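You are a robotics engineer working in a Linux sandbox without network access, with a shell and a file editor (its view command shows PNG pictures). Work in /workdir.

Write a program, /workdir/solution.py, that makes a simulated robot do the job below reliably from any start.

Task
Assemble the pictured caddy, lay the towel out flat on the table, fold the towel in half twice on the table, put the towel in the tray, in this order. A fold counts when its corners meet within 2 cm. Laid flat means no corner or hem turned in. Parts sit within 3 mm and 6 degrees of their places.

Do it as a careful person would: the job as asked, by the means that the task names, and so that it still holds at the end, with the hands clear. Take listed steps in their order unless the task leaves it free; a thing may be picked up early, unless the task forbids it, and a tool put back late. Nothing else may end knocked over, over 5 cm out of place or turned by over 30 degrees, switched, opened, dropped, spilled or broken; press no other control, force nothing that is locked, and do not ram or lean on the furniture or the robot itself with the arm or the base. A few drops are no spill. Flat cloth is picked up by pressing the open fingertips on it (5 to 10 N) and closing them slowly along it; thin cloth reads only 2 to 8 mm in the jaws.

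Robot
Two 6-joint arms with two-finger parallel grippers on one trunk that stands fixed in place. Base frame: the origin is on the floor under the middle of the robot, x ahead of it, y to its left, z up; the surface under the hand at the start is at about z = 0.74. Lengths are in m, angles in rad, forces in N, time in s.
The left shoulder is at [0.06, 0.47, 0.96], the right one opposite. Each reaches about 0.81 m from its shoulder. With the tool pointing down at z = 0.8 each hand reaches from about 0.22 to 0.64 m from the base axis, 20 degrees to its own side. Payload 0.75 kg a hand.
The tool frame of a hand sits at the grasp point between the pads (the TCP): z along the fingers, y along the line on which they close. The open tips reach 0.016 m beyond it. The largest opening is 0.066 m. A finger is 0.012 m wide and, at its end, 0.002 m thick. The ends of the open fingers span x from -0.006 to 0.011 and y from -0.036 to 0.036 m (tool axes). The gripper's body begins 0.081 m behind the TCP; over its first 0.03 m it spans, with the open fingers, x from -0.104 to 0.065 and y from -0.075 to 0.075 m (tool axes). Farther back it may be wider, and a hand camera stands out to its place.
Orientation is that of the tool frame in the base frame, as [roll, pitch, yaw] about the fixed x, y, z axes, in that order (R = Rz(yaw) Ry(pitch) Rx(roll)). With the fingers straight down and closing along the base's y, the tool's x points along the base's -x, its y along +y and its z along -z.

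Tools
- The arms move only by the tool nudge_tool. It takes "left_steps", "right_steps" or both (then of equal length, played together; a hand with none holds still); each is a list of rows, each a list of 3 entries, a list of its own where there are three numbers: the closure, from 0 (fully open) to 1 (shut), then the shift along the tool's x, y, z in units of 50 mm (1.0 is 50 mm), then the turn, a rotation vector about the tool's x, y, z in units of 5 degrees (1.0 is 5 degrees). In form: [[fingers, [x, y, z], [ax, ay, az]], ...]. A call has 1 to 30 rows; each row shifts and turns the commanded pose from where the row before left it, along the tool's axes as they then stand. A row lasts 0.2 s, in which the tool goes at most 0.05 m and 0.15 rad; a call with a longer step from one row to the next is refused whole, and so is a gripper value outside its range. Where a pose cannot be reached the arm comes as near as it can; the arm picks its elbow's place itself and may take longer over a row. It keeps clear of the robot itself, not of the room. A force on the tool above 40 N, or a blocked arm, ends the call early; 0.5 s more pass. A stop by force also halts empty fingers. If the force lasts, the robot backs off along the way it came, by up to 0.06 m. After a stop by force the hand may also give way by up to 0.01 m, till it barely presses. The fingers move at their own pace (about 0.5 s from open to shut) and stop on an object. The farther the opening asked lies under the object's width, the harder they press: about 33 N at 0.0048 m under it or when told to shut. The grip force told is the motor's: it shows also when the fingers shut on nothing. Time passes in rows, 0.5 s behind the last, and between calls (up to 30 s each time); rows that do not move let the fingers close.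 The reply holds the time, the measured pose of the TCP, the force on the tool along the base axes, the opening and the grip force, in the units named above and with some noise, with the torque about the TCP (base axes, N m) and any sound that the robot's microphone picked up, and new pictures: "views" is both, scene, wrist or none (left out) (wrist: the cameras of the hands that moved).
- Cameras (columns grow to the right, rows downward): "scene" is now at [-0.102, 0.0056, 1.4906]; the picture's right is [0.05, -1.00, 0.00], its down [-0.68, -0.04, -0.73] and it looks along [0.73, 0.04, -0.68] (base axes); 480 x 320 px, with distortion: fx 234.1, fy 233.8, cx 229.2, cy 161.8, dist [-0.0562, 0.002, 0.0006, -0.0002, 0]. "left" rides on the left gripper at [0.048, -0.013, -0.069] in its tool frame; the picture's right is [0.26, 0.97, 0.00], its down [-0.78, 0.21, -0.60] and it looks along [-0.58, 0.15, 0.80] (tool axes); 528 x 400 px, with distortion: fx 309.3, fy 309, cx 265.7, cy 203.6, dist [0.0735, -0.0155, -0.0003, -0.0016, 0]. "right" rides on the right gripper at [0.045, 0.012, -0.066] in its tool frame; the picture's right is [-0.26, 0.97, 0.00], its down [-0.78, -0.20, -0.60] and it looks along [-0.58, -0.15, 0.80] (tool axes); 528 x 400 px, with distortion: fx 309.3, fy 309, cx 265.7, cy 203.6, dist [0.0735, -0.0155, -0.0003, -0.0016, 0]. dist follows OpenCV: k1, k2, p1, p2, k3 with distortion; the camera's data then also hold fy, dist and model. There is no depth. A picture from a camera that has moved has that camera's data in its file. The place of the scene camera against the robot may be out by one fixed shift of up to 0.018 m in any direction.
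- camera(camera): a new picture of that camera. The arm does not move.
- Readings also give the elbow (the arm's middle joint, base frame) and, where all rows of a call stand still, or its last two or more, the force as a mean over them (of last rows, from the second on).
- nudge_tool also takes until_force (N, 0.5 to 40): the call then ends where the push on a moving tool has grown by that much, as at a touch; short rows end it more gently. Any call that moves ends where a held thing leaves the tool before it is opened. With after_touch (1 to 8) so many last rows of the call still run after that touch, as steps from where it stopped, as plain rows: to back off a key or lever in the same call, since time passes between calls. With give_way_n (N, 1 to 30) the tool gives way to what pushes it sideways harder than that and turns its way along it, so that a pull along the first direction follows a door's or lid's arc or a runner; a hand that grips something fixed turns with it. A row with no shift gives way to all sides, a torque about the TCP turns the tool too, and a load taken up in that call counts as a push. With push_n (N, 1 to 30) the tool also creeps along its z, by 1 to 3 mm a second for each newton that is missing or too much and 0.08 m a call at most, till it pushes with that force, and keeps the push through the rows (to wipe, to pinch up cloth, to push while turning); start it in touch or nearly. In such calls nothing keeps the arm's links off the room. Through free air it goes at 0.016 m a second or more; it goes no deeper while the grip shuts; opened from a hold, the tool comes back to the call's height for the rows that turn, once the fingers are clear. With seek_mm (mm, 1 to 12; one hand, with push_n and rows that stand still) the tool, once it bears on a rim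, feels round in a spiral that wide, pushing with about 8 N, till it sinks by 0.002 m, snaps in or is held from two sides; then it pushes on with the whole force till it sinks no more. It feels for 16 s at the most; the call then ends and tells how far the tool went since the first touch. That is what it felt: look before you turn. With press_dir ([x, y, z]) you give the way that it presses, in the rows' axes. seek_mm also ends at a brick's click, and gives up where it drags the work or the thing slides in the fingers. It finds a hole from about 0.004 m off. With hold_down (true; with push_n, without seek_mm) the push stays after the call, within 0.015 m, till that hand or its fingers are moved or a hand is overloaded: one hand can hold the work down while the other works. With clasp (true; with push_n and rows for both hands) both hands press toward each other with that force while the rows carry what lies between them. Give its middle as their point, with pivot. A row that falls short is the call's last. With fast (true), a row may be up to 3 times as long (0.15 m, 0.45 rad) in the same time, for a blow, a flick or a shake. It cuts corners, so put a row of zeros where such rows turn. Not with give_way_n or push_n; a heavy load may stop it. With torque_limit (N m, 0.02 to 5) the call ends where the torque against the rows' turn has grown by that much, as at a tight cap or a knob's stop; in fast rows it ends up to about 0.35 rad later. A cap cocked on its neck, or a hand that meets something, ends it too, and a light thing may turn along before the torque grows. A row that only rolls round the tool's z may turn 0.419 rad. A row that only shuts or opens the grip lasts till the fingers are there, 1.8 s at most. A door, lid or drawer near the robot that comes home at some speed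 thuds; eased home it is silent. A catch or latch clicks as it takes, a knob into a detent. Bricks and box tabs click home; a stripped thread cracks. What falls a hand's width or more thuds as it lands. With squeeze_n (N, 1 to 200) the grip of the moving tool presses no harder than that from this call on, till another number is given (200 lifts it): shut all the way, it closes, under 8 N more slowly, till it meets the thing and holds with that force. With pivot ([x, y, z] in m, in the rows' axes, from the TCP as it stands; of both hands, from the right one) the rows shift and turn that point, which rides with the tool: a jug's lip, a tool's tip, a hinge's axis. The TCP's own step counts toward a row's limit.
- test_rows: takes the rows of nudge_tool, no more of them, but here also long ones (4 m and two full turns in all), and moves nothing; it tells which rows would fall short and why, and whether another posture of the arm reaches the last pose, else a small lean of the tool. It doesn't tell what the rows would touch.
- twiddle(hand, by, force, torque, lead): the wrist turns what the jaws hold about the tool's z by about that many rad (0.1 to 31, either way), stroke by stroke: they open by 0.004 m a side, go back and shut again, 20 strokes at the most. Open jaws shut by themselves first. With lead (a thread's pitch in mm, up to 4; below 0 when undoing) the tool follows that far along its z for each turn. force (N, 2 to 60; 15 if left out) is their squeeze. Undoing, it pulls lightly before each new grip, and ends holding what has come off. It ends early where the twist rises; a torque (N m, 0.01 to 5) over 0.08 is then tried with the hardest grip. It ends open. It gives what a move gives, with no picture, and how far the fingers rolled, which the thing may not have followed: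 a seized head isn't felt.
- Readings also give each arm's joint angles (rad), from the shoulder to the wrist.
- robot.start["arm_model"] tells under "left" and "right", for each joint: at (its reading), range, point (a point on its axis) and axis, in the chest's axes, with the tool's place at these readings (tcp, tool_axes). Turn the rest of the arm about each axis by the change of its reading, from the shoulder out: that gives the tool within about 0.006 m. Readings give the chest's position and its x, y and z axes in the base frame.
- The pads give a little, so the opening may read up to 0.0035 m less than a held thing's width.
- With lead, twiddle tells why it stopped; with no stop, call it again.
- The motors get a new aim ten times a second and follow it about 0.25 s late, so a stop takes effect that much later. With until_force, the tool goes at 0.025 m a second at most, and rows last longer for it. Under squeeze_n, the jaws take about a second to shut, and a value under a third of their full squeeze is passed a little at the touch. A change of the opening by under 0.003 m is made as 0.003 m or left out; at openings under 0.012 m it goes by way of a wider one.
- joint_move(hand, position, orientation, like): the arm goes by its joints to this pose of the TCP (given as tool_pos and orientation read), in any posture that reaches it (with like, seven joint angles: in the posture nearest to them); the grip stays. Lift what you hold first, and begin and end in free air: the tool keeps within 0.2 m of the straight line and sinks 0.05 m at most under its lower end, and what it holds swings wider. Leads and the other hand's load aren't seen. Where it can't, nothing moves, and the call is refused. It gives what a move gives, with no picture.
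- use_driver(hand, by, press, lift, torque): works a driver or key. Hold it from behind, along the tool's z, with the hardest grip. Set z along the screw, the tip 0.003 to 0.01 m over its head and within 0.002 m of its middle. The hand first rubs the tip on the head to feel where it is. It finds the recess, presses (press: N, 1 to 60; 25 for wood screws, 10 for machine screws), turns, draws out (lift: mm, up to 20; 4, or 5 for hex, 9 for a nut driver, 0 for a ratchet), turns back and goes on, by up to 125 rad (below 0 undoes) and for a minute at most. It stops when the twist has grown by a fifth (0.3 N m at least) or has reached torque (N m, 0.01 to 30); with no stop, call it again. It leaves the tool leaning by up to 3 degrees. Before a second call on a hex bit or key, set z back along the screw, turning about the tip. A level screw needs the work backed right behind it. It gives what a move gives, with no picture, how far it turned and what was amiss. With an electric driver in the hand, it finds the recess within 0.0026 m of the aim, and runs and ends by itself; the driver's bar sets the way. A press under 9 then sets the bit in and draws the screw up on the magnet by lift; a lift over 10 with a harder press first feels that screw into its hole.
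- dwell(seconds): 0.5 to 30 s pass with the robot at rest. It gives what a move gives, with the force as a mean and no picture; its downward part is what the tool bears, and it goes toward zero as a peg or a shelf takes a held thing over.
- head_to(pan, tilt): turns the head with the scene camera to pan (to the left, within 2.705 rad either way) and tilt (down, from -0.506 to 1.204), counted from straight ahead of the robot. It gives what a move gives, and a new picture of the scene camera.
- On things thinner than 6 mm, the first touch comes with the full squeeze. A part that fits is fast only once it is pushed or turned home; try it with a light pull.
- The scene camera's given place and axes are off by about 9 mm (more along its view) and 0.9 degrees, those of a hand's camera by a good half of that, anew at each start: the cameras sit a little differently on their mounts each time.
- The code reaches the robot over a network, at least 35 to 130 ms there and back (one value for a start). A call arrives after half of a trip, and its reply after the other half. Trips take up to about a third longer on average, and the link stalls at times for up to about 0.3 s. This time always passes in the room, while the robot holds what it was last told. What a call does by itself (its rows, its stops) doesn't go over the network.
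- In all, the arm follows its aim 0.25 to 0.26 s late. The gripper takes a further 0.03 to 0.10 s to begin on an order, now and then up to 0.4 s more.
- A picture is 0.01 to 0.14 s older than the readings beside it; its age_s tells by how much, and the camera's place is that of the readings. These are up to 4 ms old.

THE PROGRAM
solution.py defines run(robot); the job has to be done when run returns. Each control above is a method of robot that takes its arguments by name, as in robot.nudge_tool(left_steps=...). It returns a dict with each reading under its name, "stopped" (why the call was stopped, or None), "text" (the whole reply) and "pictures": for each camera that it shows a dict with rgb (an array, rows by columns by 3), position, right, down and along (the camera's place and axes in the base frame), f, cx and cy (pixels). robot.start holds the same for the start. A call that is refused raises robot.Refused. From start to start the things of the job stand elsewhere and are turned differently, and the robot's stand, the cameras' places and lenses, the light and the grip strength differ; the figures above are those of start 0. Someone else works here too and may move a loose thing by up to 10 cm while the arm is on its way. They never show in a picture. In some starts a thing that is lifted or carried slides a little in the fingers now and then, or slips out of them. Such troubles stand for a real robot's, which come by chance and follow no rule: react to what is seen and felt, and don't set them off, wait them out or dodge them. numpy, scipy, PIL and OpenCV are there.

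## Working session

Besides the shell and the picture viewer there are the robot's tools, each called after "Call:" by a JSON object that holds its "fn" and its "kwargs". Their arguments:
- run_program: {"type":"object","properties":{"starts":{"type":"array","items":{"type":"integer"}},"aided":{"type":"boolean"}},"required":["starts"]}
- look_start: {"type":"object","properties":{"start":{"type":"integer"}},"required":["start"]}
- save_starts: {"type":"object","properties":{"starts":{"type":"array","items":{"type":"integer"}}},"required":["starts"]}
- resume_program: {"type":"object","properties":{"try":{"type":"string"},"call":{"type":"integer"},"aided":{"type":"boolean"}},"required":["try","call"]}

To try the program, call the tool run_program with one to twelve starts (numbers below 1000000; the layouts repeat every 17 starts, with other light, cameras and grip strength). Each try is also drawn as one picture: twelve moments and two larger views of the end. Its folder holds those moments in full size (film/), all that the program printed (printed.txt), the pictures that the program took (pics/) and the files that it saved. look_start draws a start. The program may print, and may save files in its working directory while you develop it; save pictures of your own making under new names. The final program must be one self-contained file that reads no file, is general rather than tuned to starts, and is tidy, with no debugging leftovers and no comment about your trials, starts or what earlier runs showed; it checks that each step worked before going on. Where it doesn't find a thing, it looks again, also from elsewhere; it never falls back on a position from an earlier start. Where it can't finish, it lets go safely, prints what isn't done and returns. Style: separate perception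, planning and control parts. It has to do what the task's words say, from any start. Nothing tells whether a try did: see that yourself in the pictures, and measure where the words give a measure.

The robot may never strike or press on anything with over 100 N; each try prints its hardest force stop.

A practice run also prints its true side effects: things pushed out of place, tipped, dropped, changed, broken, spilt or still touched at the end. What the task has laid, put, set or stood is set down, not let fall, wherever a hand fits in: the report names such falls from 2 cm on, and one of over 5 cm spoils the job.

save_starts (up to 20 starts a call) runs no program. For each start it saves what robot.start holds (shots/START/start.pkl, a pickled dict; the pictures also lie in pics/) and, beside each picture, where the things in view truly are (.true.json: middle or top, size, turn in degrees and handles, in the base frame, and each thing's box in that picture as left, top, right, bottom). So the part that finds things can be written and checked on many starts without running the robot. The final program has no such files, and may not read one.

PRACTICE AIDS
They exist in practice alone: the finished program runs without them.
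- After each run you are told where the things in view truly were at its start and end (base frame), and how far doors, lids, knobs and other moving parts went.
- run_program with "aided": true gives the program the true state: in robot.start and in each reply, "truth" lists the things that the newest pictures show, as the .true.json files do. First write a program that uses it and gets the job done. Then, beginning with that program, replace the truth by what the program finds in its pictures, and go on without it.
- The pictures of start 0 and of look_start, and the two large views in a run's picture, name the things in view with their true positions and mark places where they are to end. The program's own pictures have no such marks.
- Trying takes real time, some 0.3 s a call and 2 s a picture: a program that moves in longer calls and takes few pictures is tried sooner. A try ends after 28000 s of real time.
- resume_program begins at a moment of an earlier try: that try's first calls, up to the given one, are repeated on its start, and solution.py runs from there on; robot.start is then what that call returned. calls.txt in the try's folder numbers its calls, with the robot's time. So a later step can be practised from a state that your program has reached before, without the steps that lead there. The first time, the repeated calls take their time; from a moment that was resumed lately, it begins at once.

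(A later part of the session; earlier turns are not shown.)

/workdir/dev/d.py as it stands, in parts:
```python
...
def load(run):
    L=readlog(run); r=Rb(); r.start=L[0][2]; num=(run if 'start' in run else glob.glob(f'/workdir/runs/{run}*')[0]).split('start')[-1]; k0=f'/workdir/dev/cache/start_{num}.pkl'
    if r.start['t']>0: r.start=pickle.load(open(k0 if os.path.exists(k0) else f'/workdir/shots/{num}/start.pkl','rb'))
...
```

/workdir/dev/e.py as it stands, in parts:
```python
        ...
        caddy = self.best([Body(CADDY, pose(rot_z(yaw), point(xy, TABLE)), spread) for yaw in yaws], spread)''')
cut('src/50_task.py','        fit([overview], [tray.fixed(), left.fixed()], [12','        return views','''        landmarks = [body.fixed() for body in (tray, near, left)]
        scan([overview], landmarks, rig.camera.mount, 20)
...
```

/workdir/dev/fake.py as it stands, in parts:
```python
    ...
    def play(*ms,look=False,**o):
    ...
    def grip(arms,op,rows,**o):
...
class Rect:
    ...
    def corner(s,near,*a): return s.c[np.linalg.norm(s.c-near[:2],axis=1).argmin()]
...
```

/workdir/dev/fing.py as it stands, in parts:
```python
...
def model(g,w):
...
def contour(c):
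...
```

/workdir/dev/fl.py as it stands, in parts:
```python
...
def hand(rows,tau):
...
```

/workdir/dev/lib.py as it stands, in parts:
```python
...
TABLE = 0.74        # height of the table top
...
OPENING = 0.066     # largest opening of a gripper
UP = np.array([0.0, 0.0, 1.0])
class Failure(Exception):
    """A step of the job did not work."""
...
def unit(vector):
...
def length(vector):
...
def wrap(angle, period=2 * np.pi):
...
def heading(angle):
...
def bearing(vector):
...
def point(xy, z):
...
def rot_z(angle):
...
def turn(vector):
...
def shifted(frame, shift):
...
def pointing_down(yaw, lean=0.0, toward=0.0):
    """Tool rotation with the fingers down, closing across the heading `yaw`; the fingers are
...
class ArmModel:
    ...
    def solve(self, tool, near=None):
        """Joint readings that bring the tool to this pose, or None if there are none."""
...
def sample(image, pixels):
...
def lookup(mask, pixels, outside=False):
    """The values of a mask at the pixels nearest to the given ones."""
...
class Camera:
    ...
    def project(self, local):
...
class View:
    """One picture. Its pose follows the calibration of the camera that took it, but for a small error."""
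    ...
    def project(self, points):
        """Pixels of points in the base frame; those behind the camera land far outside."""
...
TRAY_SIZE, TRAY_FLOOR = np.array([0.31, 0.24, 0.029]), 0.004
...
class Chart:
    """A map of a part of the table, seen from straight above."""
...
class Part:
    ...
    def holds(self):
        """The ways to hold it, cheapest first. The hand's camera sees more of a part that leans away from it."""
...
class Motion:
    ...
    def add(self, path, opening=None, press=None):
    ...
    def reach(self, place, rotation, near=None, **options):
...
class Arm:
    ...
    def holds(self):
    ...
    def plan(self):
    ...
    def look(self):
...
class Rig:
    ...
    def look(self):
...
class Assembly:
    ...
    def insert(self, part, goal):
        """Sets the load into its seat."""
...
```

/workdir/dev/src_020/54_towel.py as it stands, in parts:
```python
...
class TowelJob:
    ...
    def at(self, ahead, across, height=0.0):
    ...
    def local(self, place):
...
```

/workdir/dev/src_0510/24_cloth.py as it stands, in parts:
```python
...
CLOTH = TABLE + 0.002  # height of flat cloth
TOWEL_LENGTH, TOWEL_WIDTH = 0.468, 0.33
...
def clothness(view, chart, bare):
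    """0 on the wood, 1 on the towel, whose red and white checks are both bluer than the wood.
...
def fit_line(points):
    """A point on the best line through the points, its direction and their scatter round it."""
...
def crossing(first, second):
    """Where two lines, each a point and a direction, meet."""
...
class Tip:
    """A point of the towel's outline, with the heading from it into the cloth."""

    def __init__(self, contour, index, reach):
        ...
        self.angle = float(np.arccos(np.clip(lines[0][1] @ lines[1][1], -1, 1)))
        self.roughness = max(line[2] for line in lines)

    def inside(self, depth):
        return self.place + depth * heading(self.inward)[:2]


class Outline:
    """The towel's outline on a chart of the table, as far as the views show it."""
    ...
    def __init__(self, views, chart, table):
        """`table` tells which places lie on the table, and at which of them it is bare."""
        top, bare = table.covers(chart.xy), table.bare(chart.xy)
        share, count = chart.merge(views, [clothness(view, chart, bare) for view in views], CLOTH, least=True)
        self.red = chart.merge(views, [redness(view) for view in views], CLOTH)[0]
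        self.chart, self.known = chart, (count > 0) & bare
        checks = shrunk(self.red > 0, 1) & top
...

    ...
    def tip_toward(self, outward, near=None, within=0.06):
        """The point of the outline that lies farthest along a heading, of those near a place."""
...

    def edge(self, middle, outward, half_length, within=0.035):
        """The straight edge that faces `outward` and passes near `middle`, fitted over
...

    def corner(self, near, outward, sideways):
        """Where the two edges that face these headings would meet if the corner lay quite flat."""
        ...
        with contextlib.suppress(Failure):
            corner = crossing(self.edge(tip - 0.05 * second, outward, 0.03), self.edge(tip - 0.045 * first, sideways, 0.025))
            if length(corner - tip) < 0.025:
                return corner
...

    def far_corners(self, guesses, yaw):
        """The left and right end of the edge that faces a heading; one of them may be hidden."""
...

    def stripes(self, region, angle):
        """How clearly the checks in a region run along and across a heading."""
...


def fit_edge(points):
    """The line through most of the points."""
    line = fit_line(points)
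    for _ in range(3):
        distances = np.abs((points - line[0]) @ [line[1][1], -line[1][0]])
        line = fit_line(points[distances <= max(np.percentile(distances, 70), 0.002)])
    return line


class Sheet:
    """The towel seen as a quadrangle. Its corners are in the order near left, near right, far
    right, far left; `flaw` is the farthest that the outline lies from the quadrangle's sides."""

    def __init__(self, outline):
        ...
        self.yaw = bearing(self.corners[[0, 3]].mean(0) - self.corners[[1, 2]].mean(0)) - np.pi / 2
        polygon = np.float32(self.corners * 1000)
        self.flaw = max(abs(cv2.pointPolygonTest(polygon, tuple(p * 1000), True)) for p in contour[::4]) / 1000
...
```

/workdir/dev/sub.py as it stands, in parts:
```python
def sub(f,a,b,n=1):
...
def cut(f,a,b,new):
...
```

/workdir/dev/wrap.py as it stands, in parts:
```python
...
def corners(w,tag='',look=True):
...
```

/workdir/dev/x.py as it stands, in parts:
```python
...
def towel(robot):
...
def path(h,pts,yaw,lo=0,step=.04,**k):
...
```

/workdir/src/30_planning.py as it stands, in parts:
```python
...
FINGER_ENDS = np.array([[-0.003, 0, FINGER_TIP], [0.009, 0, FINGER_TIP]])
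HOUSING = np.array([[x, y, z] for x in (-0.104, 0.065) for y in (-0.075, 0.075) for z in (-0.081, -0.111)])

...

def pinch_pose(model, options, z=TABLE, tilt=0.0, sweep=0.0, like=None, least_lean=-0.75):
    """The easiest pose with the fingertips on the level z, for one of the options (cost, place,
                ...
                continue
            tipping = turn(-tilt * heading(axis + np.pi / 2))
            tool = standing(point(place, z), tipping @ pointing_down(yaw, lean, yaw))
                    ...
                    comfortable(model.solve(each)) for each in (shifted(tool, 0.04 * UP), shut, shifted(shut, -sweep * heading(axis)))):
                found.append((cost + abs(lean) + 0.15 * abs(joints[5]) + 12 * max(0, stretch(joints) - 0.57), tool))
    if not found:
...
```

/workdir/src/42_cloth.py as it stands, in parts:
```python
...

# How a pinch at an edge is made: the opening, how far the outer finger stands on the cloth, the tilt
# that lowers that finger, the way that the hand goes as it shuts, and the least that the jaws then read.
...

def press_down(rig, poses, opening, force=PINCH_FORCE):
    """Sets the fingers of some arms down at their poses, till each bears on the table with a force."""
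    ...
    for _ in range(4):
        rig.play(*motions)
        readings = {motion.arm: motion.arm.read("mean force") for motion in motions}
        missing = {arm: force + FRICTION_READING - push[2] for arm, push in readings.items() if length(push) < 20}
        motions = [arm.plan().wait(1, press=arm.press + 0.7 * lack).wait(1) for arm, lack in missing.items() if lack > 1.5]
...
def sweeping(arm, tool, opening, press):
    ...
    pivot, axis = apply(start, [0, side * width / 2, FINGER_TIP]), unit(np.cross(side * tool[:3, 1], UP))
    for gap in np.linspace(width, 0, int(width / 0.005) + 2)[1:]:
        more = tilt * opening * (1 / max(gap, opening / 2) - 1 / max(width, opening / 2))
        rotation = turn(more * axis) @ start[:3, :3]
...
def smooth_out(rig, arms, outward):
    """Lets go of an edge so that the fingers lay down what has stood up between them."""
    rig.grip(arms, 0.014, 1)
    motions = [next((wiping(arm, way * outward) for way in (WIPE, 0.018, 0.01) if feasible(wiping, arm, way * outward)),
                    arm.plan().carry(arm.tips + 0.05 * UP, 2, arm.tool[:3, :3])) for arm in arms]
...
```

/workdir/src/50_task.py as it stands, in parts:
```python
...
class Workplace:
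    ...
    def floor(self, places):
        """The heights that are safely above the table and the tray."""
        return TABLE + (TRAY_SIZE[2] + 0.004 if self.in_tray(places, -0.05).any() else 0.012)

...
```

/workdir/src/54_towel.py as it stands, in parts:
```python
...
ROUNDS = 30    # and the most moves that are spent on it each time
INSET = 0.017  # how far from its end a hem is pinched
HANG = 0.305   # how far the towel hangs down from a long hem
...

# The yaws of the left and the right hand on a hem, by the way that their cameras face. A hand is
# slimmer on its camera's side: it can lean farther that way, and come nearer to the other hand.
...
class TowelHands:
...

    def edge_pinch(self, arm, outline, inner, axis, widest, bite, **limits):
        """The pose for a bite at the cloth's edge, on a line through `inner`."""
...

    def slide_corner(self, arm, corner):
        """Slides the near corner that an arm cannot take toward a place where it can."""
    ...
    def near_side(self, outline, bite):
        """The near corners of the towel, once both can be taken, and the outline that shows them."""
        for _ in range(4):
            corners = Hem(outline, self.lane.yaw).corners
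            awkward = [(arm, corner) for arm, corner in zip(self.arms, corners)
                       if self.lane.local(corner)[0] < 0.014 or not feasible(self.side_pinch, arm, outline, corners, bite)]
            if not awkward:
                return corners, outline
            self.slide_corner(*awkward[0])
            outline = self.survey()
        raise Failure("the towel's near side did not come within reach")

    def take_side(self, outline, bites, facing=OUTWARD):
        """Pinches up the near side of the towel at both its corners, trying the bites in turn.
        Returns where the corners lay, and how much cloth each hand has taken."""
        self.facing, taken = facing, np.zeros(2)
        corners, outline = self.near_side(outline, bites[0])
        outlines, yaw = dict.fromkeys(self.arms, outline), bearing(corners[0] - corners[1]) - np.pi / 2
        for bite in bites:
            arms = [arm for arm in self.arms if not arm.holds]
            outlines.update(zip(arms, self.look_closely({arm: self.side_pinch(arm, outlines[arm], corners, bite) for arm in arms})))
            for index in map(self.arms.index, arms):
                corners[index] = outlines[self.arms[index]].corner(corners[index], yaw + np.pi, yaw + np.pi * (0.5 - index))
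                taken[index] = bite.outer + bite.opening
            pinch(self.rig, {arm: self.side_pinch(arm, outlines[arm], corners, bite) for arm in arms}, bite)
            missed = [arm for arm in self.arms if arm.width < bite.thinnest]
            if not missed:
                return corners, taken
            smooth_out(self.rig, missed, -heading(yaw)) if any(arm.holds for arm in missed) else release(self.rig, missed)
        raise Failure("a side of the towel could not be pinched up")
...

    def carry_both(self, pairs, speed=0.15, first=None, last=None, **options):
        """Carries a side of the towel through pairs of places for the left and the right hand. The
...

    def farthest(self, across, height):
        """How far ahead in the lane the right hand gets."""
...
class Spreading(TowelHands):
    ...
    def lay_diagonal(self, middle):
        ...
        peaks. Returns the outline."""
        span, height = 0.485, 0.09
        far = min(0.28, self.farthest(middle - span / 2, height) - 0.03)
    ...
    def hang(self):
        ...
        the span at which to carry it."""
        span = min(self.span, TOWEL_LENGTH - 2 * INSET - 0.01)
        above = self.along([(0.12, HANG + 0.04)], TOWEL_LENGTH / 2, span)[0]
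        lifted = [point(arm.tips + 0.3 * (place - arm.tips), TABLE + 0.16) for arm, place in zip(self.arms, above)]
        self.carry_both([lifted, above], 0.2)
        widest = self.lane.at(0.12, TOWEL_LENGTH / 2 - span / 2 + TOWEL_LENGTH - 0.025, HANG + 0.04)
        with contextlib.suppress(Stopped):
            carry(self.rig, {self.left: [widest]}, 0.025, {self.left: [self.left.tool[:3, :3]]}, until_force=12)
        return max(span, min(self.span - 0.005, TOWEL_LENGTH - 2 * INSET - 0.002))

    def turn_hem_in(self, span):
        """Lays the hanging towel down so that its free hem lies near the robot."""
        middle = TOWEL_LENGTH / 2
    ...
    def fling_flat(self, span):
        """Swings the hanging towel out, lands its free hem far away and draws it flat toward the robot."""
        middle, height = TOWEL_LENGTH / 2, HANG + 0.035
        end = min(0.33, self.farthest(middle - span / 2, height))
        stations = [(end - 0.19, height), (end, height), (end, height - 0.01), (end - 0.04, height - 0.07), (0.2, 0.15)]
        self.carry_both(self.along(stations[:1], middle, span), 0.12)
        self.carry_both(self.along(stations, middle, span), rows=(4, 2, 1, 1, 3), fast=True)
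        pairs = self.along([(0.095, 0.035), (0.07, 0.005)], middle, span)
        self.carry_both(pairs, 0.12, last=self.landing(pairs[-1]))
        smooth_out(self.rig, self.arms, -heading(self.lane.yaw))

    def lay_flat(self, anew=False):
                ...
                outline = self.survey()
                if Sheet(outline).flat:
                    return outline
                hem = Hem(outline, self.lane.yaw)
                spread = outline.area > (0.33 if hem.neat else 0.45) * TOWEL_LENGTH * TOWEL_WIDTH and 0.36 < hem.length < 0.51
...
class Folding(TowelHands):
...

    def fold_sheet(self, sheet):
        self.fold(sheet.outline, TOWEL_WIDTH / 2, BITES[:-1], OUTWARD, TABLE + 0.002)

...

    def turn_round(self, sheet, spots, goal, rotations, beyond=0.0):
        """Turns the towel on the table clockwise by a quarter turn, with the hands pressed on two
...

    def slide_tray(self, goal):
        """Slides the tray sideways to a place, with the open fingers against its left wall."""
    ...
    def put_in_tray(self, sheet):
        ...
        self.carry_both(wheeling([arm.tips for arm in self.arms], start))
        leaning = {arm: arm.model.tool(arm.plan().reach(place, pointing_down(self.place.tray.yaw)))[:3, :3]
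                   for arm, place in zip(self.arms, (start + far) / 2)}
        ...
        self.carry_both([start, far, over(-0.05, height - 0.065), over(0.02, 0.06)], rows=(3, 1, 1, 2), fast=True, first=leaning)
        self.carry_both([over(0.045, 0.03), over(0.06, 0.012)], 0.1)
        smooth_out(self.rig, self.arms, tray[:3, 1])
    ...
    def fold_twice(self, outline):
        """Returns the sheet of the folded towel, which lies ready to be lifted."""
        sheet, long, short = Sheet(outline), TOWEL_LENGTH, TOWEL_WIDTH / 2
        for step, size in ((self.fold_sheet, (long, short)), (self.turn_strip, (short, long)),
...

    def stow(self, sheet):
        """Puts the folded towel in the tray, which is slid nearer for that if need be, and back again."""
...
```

View /workdir/view/a.png

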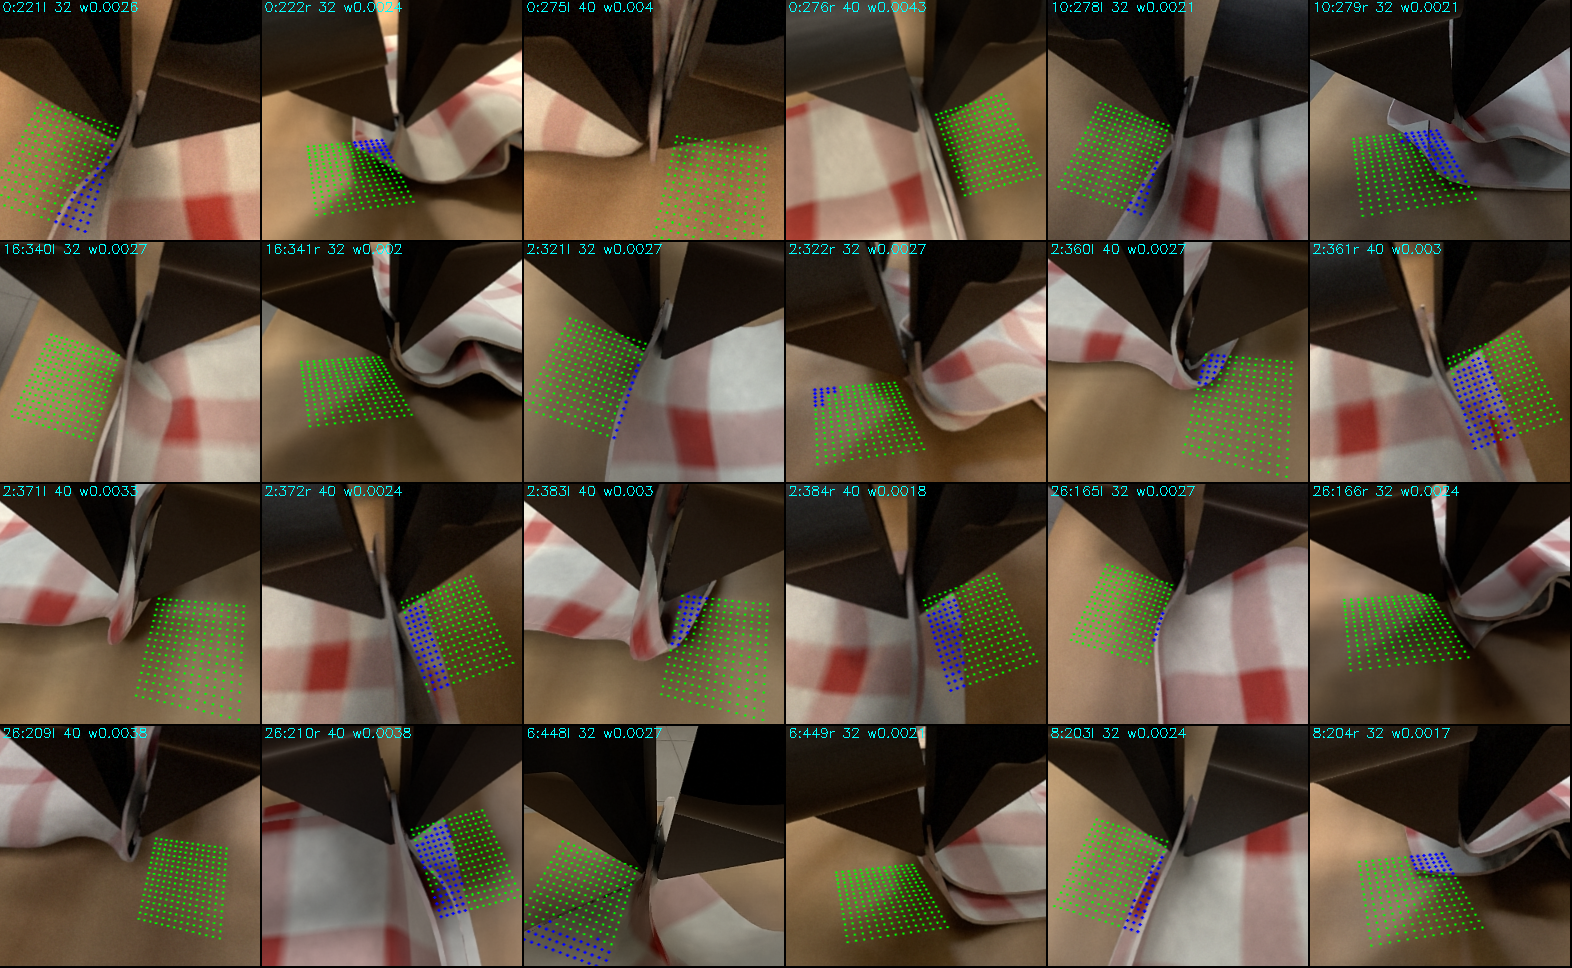

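```bash
cd /workdir; cp -r src /tmp/src_051; cat > /tmp/e1.py <<'E'
import sys; sys.path.insert(0,'/workdir/dev')
from sub import *
# perception
sub('src/24_cloth.py','''    """A point of the towel's outline, with the heading from it into the cloth."""
''','''    """A point of the towel's outline, with the heading from it into the cloth and the directions
    of its two flanks."""
''')
sub('src/24_cloth.py','''        self.roughness = max(line[2] for line in lines)

    def inside(self, depth):
        return self.place + depth * heading(self.inward)[:2]
''','''        self.roughness = max(line[2] for line in lines)
        self.flanks = [line[1] for line in lines]
''')
sub('src/24_cloth.py','''        top, bare = table.covers(chart.xy), table.bare(chart.xy)
''','''        top, bare = table.covers(chart.xy), table.bare(chart.xy)
        for eye in map(View.eye, views):
            bare &= ~table.in_tray(chart.xy + (eye[:2] - chart.xy) * TRAY_SIZE[2] / (eye[2] - TABLE), -0.004)
''')
cut('src/24_cloth.py','    def edge(self, middle','    def corner(self','''    def edge_points(self, middle, outward, half_length, within=0.035):
        """Points of the edge that faces `outward` and passes near `middle`, over `half_length` to either side."""
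        ahead, across = heading(outward)[:2], heading(outward + np.pi / 2)[:2]
        offsets = self.contour - middle[:2]
        close, points = np.abs(offsets @ ahead) < within, []
        for station in np.arange(-half_length, half_length, 0.003):
            column = np.flatnonzero(close & (np.abs(offsets @ across - station) < 0.0015))
            if len(column) and self.sure[index := column[(offsets[column] @ ahead).argmax()]]:
                points.append(self.contour[index])
        return points

''')
sub('src/24_cloth.py','''            corner = crossing(self.edge(tip - 0.05 * second, outward, 0.03), self.edge(tip - 0.045 * first, sideways, 0.025))
''','''            corner = crossing(fit_edge(self.edge_points(tip - 0.05 * second, outward, 0.03)),
                              fit_edge(self.edge_points(tip - 0.045 * first, sideways, 0.025)))
''')
cut('src/24_cloth.py','    def far_corners(self','    def stripes(self','')
sub('src/24_cloth.py','''    """The line through most of the points."""
    line = fit_line(points)
''','''    """The line through most of the points."""
    if len(points := np.array(points)) < 8:
        raise Failure("an edge of the towel is hidden")
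    line = fit_line(points)
''')
sub('src/24_cloth.py','''class Sheet:
''','''def far_corners(outlines, guesses, yaw):
    """The left and right end of the edge that faces a heading, from outlines that show parts of it.
    One of the ends may be hidden."""
    ahead, width = heading(yaw)[:2], length(guesses[0] - guesses[1])

    def edge(*where):
        return fit_edge([place for outline in outlines for place in outline.edge_points(*where, 0.05)])

    leftward, spots = unit(guesses[0] - guesses[1]), []
    for side, guess in zip((1, -1), guesses):
        with contextlib.suppress(Failure):
            spots.append(edge(guess - side * 0.045 * leftward, yaw, 0.035))
    if not spots:
        raise Failure("the towel's far side is hidden")
    leftward = unit(spots[0][0] - spots[1][0]) if len(spots) == 2 else unit(leftward + spots[0][1] * np.sign(spots[0][1] @ leftward))
    far_side, middles = (spots[0][0], leftward), []
    for side, guess in zip((1, -1), guesses):
        with contextlib.suppress(Failure):
            beside = edge(crossing(far_side, (guess, ahead)) - 0.04 * ahead, yaw + side * np.pi / 2, 0.028)[0]
            middles.append(far_side[0] + ((beside - far_side[0]) @ leftward - side * width / 2) * leftward)
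    if not middles:
        raise Failure("the towel's far corners are hidden")
    return np.mean(middles, 0) + np.outer([1, -1], leftward) * width / 2


def left_out(view, table):
    """Whether a hand's picture shows cloth on the table just behind the finger that is nearer to the robot."""
    tool = view.tool()
    tips, outward, across = fingertips(tool), -np.sign(tool[0, 1]) * unit(tool[:2, 1]), unit(tool[:2, 0])
    places = [[point(tips[:2] + out * outward + side * across, CLOTH + 0.002) for out in np.arange(0.006, 0.0125, 0.002)]
              for side in np.arange(-0.004, 0.005, 0.002)]
    chart, pixels = Chart(tips - 0.12, tips + 0.12, 0.002), view.project(np.array(places))
    cloth = sample(np.float32(clothness(view, chart, table.bare(chart.xy))), pixels) > 0.5
    return (cloth & lookup(view.clear, pixels)).mean() > 0.35


class Sheet:
''')
# planning
sub('src/30_planning.py','''def pinch_pose(model, options, z=TABLE, tilt=0.0, sweep=0.0, like=None, least_lean=-0.75):''','''SCOOP = 3.4  # how many times as steep a sweeping hand gets as it shuts


def pinch_pose(model, options, z=TABLE, tilt=0.0, sweep=0.0, like=None, least_lean=-0.75):''')
cut('src/30_planning.py','            tipping = turn(-tilt','                found.append((cost + abs(lean)','''            level, tipping = pointing_down(yaw, lean, yaw), -tilt * heading(axis + np.pi / 2)
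            tool = standing(point(place, z), turn(tipping) @ level)
            shut = standing(point(place, z) + sweep * heading(axis), turn((SCOOP if sweep else 1) * tipping) @ level)
            joints = model.solve(tool)
            if comfortable(joints) and clears(model, tool) and clears(model, shut) and all(
                    comfortable(model.solve(each)) for each in (shifted(tool, 0.04 * UP), shut, shifted(shut, -sweep * heading(axis)))):
''')
sub('src/30_planning.py','''HOUSING = np.array([[x, y, z] for x in (-0.104, 0.065) for y in (-0.075, 0.075) for z in (-0.081, -0.111)])''',
'''HOUSING = np.array(list(itertools.product(np.linspace(-0.104, 0.065, 5), np.linspace(-0.075, 0.075, 5), (-0.081, -0.111))))''')
sub('src/50_task.py','''        return TABLE + (TRAY_SIZE[2] + 0.004 if self.in_tray(places, -0.05).any() else 0.012)''','''        return TABLE + np.where(self.in_tray(places, -0.035), TRAY_SIZE[2] + 0.004, 0.012)''')
# control
cut('src/42_cloth.py','# How a pinch at an edge is made','def press_down','''# How a pinch at an edge is made: the opening, how far the outer finger stands on the cloth, the tilt that
# lowers that finger, the way that the hand goes as it shuts, the least that the jaws then read, how much
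# cloth they get, and how far from the left and the right end of a side the hands take it.
Bite = collections.namedtuple("Bite", "opening outer tilt sweep thinnest flap insets")
SMALL_BITE = Bite(0.03, -0.006, 0.08, 0.0, 0.001, 0.016, (0.03, 0.03))
WIDE_BITE = Bite(0.038, -0.006, 0.06, 0.0, 0.001, 0.022, (0.03, 0.03))
PLEAT = Bite(0.04, 0.012, 0.0, 0.0, 0.001, 0.03, (0.035, 0.035))
TWO_EDGES = Bite(0.032, -0.006, 0.1, 0.02, 0.0019, 0.024, (0.015, 0.028))
FOUR_EDGES = Bite(0.04, -0.006, 0.15, 0.024, 0.0034, 0.03, (0.017, 0.028))


''')
sub('src/42_cloth.py','(1 / max(gap, opening / 2) - 1 / max(width, opening / 2))','(1 / max(gap, opening / SCOOP) - 1 / max(width, opening / SCOOP))')
sub('src/42_cloth.py','for gap in np.linspace(width, 0, int(width / 0.005) + 2)[1:]:','for gap in np.linspace(width, 0, int(width / 0.004) + 2)[1:]:')
sub('src/42_cloth.py','''    rig.grip(arms, 0.014, 1)
    motions = [next''','''    rig.grip(arms, 0.012 + max(arm.width for arm in arms), 1)
    motions = [next''')
sub('src/42_cloth.py','''    with contextlib.suppress(Stopped):
        rig.play(*motions)


def drag''','''    with contextlib.suppress(Stopped):
        rig.play(*motions)
    rig.grip(arms, OPENING, 1)


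def drag''')
sub('src/42_cloth.py','''    rig.play(*motions)
    release(rig, list(paths), 0.0)
''','''    with contextlib.suppress(Stopped):
        rig.play(*motions)
    release(rig, list(paths), 0.0)
''')
# task
T='src/54_towel.py'
cut(T,'INSET = 0.017','# The yaws of','''HANG = 0.31    # how far the towel hangs down from a long hem
BITES = (WIDE_BITE, WIDE_BITE, SMALL_BITE, PLEAT)  # for one layer, in the order in which they are tried

''')
cut(T,'    def edge_pinch(','    def slide_corner(','''    def edge_pinch(self, arm, outline, lines, bite, **limits):
        """The pose for a bite at the cloth's edge on one of some lines (cost, place on the cloth, heading into it)."""
        options = []
        for cost, inner, axis in lines:
            for more, way in swerves(axis, 0.6):
                fingers = outline.border(inner, way) + np.outer([bite.outer, bite.outer + bite.opening], heading(way)[:2])
                if self.place.bare(fingers, 0.018).all():
                    options.append((cost + more, fingers.mean(0), way))
        return pinch_pose(arm.model, options, TABLE + 0.0007, bite.tilt, bite.sweep, **limits)

    def tip_pinch(self, arm, tip, outline, bite=WIDE_BITE):
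        """The pose for a bite at a flank of a tip, rather at the one that leads to what the other hand
        holds. A corner itself would keep the crease."""
        other, lines = self.arms[1 - self.arms.index(arm)], []
        for flank in tip.flanks:
            inward = bearing(flank) + np.pi / 2 * np.sign(wrap(tip.inward - bearing(flank)))
            cost = -other.holds * flank @ unit(other.tips[:2] - tip.place)
            lines.append((cost, tip.place + 0.04 * flank + 0.017 * heading(inward)[:2], inward))
        return self.edge_pinch(arm, outline, lines, bite)

    def take_tip(self, arm, tip, outline):
        """Pinches up a tip of the towel."""
        for bite in BITES:
            outline, = self.look_closely({arm: self.tip_pinch(arm, tip, outline)})
            tip = outline.tip_toward(tip.inward + np.pi, tip.place, 0.05)
            pinch(self.rig, {arm: self.tip_pinch(arm, tip, outline, bite)}, bite)
            if arm.holds:
                return
        raise Failure("a tip of the towel could not be pinched up")

    def side_pinch(self, arm, outline, corners, bite):
        """The pose for a bite at this arm's end of the side between a left and a right corner."""
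        index, yaw = self.arms.index(arm), bearing(corners[0] - corners[1]) - np.pi / 2
        inner = corners[index] + 0.017 * heading(yaw)[:2] + bite.insets[index] * unit(corners[1 - index] - corners[index])
        lean = apart(length(corners[0] - corners[1]) - sum(bite.insets) + 0.008, self.facing)[index]
        return self.edge_pinch(arm, outline, [(0, inner, yaw)], bite, like=yaw + self.facing[index], least_lean=lean or -0.75)

''')
sub(T,'taken[index] = bite.outer + bite.opening','taken[index] = bite.flap')
sub(T,'''            missed = [arm for arm in self.arms if arm.width < bite.thinnest]
''','''            missed = [arm for arm in arms if arm.width < bite.thinnest or bite.sweep and left_out(arm.look(), self.place)]
''')
cut(T,'    def carry_both(','    def farthest(','''    def carry_both(self, pairs, speed=0.15, held=None, last=None, **options):
        """Carries a side of the towel through pairs of places for the left and the right hand. The
        hands' rotations may be given for all of them, or for the last."""
        routes, rotations = dict(zip(self.arms, zip(*pairs))), {}
        for arm, facing, lean in zip(self.arms, self.facing, apart(self.span, self.facing)):
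            yaws = [bearing(a - b) - np.pi / 2 + facing for a, b in pairs]
            rotations[arm] = [held[arm] if held else pointing_down(yaw, lean, yaw) for yaw in yaws]
            if last:
                rotations[arm][-1] = last[arm]
        return carry(self.rig, routes, speed, rotations, **options)

    def leaning(self, pair):
        """The rotations with which the hands reach a pair of places."""
        yaw = bearing(pair[0] - pair[1]) - np.pi / 2
        return {arm: arm.model.tool(arm.plan().reach(place, pointing_down(yaw + facing)))[:3, :3]
                for arm, place, facing in zip(self.arms, pair, self.facing)}

''')
sub(T,'span, height = 0.485, 0.09','span, height = 0.47, 0.09')
sub(T,'''        span = min(self.span, TOWEL_LENGTH - 2 * INSET - 0.01)
''','''        span = min(self.span, 0.38)
''')
sub(T,'''span / 2 + TOWEL_LENGTH - 0.025, HANG + 0.04)''','''span / 2 + TOWEL_LENGTH - 0.03, HANG + 0.04)''')
sub(T,'''        return max(span, min(self.span - 0.005, TOWEL_LENGTH - 2 * INSET - 0.002))''','''        return max(span, self.span - 0.006)''')
cut(T,'        middle, height = TOWEL_LENGTH / 2, HANG + 0.035','        pairs = self.along([(0.095','''        middle, height = TOWEL_LENGTH / 2, HANG + 0.03
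        end = min(0.325, *(self.farthest(middle - span / 2, height + rise) for rise in (0.03, -0.17)))
        stroke = self.along([(end - 0.23, height), (end - 0.13, height)] + [(end, height + rise) for rise in (0, 0.03, -0.05, -0.17)], middle, span)
        leaning = self.leaning(stroke[2])
        self.carry_both(stroke[:1], 0.12, leaning)
        self.carry_both(stroke, held=leaning, rows=(4, 1, 1, 1, 1, 1), fast=True)
''')
sub(T,'''        self.carry_both(pairs, 0.12, last=self.landing(pairs[-1]))
        smooth_out(self.rig, self.arms, -heading''','''        self.carry_both(pairs, 0.17, last=self.landing(pairs[-1]))
        smooth_out(self.rig, self.arms, -heading''')
sub(T,'''                if Sheet(outline).flat:
                    return outline
''','''                if outline.area > 0.9 * TOWEL_LENGTH * TOWEL_WIDTH and Sheet(outline).flat:
                    return outline
''')
cut(T,'        for _ in range(4):\n            self.carry_both(self.along([(hands, lift)','    def fold_sheet(','''        for _ in range(4):
            self.carry_both(self.along([(hands, lift), (hands, half - 0.04), (far - 0.12, 0.075)], middle, span))
            views = self.carry_both(self.along([(far - 0.085, 0.04)], middle, span), 0.12, look=True)
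            guesses = np.array(self.along([(far, 0)], middle - insets.mean(), width)[0])[:, :2]
            if pairs := self.fold_end(views, guesses, insets, taken, level):
                self.carry_both(pairs, 0.1, last=self.landing(pairs[-1]))
                return smooth_out(self.rig, self.arms, unit(np.cross(pairs[-1][0] - pairs[-1][1], UP)))
            lift, middle = lift + 0.02, max(middle - 0.015, width / 2 - 0.015)
        raise Failure("the towel's far side did not come within reach")

    def fold_end(self, views, guesses, insets, taken, level):
        """The last pairs of places of a fold, from what the hands see ahead of them; None if they are not within reach."""
        outlines = []
        for view, arm in zip(views, self.arms):
            with contextlib.suppress(Failure):
                outlines.append(Outline([view], Chart(arm.tips + [0.025, -0.16, 0], arm.tips + [0.17, 0.16, 0], 0.001), self.place))
        with contextlib.suppress(Failure):
            goals = far_corners(outlines, guesses, self.lane.yaw)
            across = unit(goals[0] - goals[1])
            ahead = np.array([across[1], -across[0]])
            goals += np.outer(insets, across) - np.outer(taken, ahead)
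            pairs = [[point(goal - back * ahead, level + height) for goal in goals] for back, height in ((0.025, 0.025), (0.0, 0.005))]
            if self.landing(pairs[-1]) and self.landing(np.add(pairs[-1], point(0.6 * WIPE * ahead, 0))):
                return pairs
        return None

''')
sub(T,'BITES[:-1], OUTWARD','(SMALL_BITE, WIDE_BITE, WIDE_BITE), OUTWARD')
cut(T,'    def turn_round(','    def slide_tray(','''    def turn_round(self, sheet, spots, goal, angle, rotations):
        """Turns the towel on the table by an angle, with the hands pressed on two spots of it, counted
        from its middle along and across its longer sides. The right hand goes straight to its goal."""
        start = point(sheet.corners.mean(0), TABLE) + rot_z(sheet.axis) @ point(spots[1], 0)
        shares = np.linspace(0, 1, 6 + round(12 * abs(angle)))
        rights = [start + share * (goal - start) + 0.004 * UP for share in shares]
        levers = [rot_z(sheet.axis + share * angle) @ point(np.subtract(*spots), 0) for share in shares]
        drag(self.rig, {self.left: np.add(rights, levers), self.right: rights}, dict(zip(self.arms, rotations)))

    def turn_strip(self, sheet):
        """Turns the once folded towel lengthwise. It ends as far ahead as the left hand can take
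        its far end, and as far left as the right hand can fold it."""
        border = next((across for across in np.arange(0.16, 0.0, -0.01) if self.farthest(across + 0.04, 0.007) > 0.255), 0.0)
        spots, rotation = ([0.155, 0.025], [-0.19, -0.035]), pointing_down(-0.6)
        for _ in range(3):
            angle = CREEP * (self.lane.yaw - sheet.axis)
            for ahead in np.arange(0.09, 0.04, -0.005):
                goal = self.lane.at(ahead, border + 0.047)
                joints = reaching(self.left.model, goal + rot_z(sheet.axis + angle) @ point(np.subtract(*spots), 0), rotation)
                if joints is not None and stretch(joints) < 0.59:
                    break
            self.turn_round(sheet, spots, goal, angle, (rotation, pointing_down(1.3)))
            sheet = Sheet(self.survey())
            near = np.array([self.lane.local(corner) for corner in sheet.corners[:2]])
            if sheet.outline.area < 0.42 * TOWEL_LENGTH * TOWEL_WIDTH:
                raise Failure("the folded towel has crumpled")
            if abs(sheet.axis - self.lane.yaw) < 0.11 and near[:, 0].min() > 0.016 and abs(near[1, 1] - border) < 0.03:
                break
        return sheet

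    def turn_packet(self, sheet):
        """Turns the twice folded towel so that its open long side lies near the robot."""
        goal = self.lane.at(0.075, max(0.1, 0.085 - self.lane.frame[1, 3]))
        angle = self.lane.yaw - np.pi / 2 - 0.08 - sheet.axis
        self.turn_round(sheet, ([-0.08, 0.055], [0.045, -0.055]), goal, angle, (pointing_down(1.3), pointing_down(1.3, 0.5, 1.3)))

''')
sub(T,'''HANG = 0.31 ''','''CREEP = 1.09   # how much farther than the cloth the fingers go that slide it
HANG = 0.31 ''')
cut(T,'        leaning = {arm: arm.model.tool(arm.plan().reach(place, pointing_down(self.place','        self.carry_both([over(0.045','''        leaning = self.leaning((start + far) / 2)
        self.carry_both([start], held=leaning)
        self.carry_both([start, far, over(-0.05, height - 0.065), over(0.02, 0.06)], held=leaning, rows=(3, 1, 1, 2), fast=True)
''')
cut(T,'''        sheet, long, short = Sheet(outline)''','    def stow(','''        long, short = TOWEL_LENGTH, TOWEL_WIDTH / 2
        sheet = self.turn_strip(self.advance(Sheet(outline), self.fold_sheet, (long, short)))
        return self.advance(self.advance(sheet, self.fold_strip, (short, long / 2)), self.turn_packet, (long / 2, short))

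''')
sub('src/24_cloth.py','''        polygon = np.float32(self.corners * 1000)''','''        self.axis = self.yaw + np.pi / 2 * (self.sides[::2].sum() > self.sides[1::2].sum())
        polygon = np.float32(self.corners * 1000)''')
sub('src/24_cloth.py','''    right, far left; `flaw` is the farthest that the outline lies from the quadrangle's sides."""''','''    right, far left; `axis` is the heading of its longer sides, and `flaw` the farthest that the
    outline lies from the quadrangle's sides."""''')
E
python3 /tmp/e1.py; cat dev/fake.py; grep -n 'HOUSING\|\.floor\|inside(' src/* dev/d.py
```

```text
# kinematic dry run: a robot that reaches every command exactly, to test planning code without the simulator
from d import *
import lib
OLD=Arm.joints,Arm.width,Arm.read
def dry(run,call=None):
    Arm.joints,Arm.width,Arm.read=OLD
    rig,V,T=load(run); w=rig.w; J={a:resting_posture(a.side) for a in (rig.left,rig.right)}
    Arm.joints=property(lambda s:J[s]); Arm.width=property(lambda s:max(.002,s.opening)); Arm.read=lambda s,n:np.array([0,0,20.])
    def play(*ms,look=False,**o):
        for m in ms:
            Q=np.array([s[0] for s in m.steps]); jump=np.abs(np.diff(Q,axis=0)).max()
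            if jump>(.6 if o.get('fast') else .3): print('   jump',m.arm.side,round(jump,2),(i:=np.abs(np.diff(Q,axis=0)).max(1).argmax()),len(Q),Q[i].round(2),Q[i+1].round(2),fingertips(m.arm.model.tool(Q[i])))
            J[m.arm],m.arm.opening,m.arm.press=m.steps[-1]
        rig.time+=max(len(m.steps) for m in ms)*.2+1
        return [None]*len(ms)
    def grip(arms,op,rows,**o):
        for a in arms: a.opening=op
    rig.play=play; rig.grip=grip; rig.time=0; rig.J=J; rig.look=lambda:None
    return rig,w
class Rect:
    "stands for an outline: a rectangle"
    def __init__(s,c): s.c=np.array(c)[:,:2]; s.poly=np.float32(s.c*1000)
    def border(s,inner,inward):
        P=inner[:2]+np.arange(.02,-.07,-.001)[:,None]*heading(inward)[:2]; k=[i for i,p in enumerate(P) if cv2.pointPolygonTest(s.poly,tuple(p*1000),False)>0]
        return P[k[-1]] if k else inner[:2]
    def corner(s,near,*a): return s.c[np.linalg.norm(s.c-near[:2],axis=1).argmin()]
    def edge(s,m,o,*a): return m[:2],heading(o+np.pi/2)[:2]
def sheet(lane,a0,a1,c0,c1):
    class S: pass
    s=S(); s.corners=np.array([lane.at(*p)[:2] for p in ((a0,c1),(a0,c0),(a1,c0),(a1,c1))]); s.yaw=lane.yaw; s.sides=np.array([c1-c0,a1-a0]*2); s.outline=Rect(s.corners); return s
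def rect(lane,a0,c0,deep,wide,yaw=0):
    s=sheet(lane,0,deep,0,wide); o=lane.at(a0,c0)[:2]; s.corners=o+(s.corners-lane.at(0,0)[:2])@rot_z(yaw)[:2,:2].T; s.yaw+=yaw; s.outline=Rect(s.corners); return s
if __name__=='__main__':
    for n in (sys.argv[1:] or (0,1,2,3,4,5,8,16)):
        rig,w=dry(sorted(glob.glob(f'/workdir/runs/0[2-4]?_start{n}'))[-1].split('/')[-1]); S=Spreading(w); F=Folding(w); L,R=rig.left,rig.right; lane=S.lane; print('==',n)
        cur=[None]; Arm.width=property(lambda s:max(.0045,s.opening))
        def closely(s,poses):
            rig.play(*[a.plan().swing(backed_off(a.model,T,.12),.25,opening=OPENING) for a,T in poses.items()]); return [cur[0]]*len(poses)
        TowelHands.look_closely=closely; lib.Outline=lambda *a:type('O',(),{'far_corners':lambda s,g,y:g+[0,.02]})(); TowelHands.outline=TowelHands.survey=lambda s:cur[0]
        lib.Hem=lambda o,y:type('H',(),{'corners':o.c[:2].copy()})
        if not hasattr(lib,'_so'):
            lib._so=lib.smooth_out
            def so(rig,arms,o): print('      wipe',[next((way for way in (WIPE, 0.018, 0.01,0) if feasible(wiping, arm, way * o)), None) for arm in arms]); lib._so(rig,arms,o)
            lib.smooth_out=so
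        def step(name,f):
            t=rig.time
            try: f(); print('  ',name,'ok',round(rig.time-t),[(lane.local(a.tips).round(3).tolist(),round(np.degrees(np.arccos(min(1,-a.tool[2,2]))))) for a in (L,R)])
            except Failure as e: print('  ',name,'FAIL',e)
        def rest():
            w.rest(L,R); L.opening=R.opening=OPENING
        s=sheet(lane,.06,.3,0,.468); cur[0]=s.outline
        step('side',lambda:S.take_side(s.outline,BITES)); step('fling',lambda:S.fling_flat(S.hang())); rest()
        S.take_side(s.outline,BITES); step('hem',lambda:S.turn_hem_in(S.hang())); rest()
        step('slide',lambda:S.slide_corner(L,lane.at(.004,.49))); rest(); step('slideR',lambda:S.slide_corner(R,lane.at(.004,0))); rest()
        for a in (R,): rig.play(a.plan().swing(a.plan().reach(point(w.tray.place,TABLE+.03)+[-.08,.07,0],pointing_down(0)),opening=0)); step('laydown',lambda:S.lay_down(a)); rest()
        s=sheet(lane,.045,.375,0,.468); cur[0]=s.outline; step('fold1',lambda:F.fold_sheet(s)); rest()
        s=sheet(lane,.035,.2,0,.468); step('turn',lambda:F.turn_strip(s))
        c=lane.local(R.tips)[1]-.047
        rest(); s=rect(lane,.05,c,.468,.165,.15); cur[0]=s.outline; step('fold2',lambda:F.fold_strip(s))
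        far=lane.local(R.tips)[0]; s=sheet(lane,far-.234,far,c,c+.165); rest(); step('packet',lambda:F.turn_packet(s)); rest()
        c=max(.1,.085-lane.frame[1,3])-.07; s=sheet(lane,.04,.21,c,c+.235); cur[0]=s.outline; home=w.tray.place; g=F.handy_place(); print('    shift',(g-home).round(3),'gap',s.corners[1,1]-g[1]-.12)
        def moved(s): rest(); w.tray=Body(TRAY,pose(rot_z(w.tray.yaw),G[0]))
        G=[g]; Folding.survey=moved; step('trayL',lambda:F.slide_tray(g)); G=[home]; step('trayR',lambda:F.slide_tray(home)); G=[g]; F.slide_tray(g); del Folding.survey
        step('tray',lambda:F.put_in_tray(s)); print('     in tray',[apply(inverse(w.tray.pose()),a.tips).round(3) for a in (L,R)]); rest()
src/10_geometry.py:154:        self.floor = lambda places: TABLE + 0.04  # the heights above which the gripper's body has to stay
src/30_planning.py:74:HOUSING = np.array(list(itertools.product(np.linspace(-0.104, 0.065, 5), np.linspace(-0.075, 0.075, 5), (-0.081, -0.111))))
src/30_planning.py:85:    corners = apply(tool, HOUSING)
src/30_planning.py:86:    return (corners[:, 2] > model.floor(corners)).all()
src/34_grasps.py:69:    return np.vstack([fingers, list(body), HOUSING, *wrist])
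src/50_task.py:16:        rig.left.model.floor = rig.right.model.floor = self.floor
dev/d.py:70:    for t in (o.tips() if tips is None else tips): dots(im,c([t.inside(d) for d in (0,.004,.008,.012)]),(0,0,0),sc,1.5)
```

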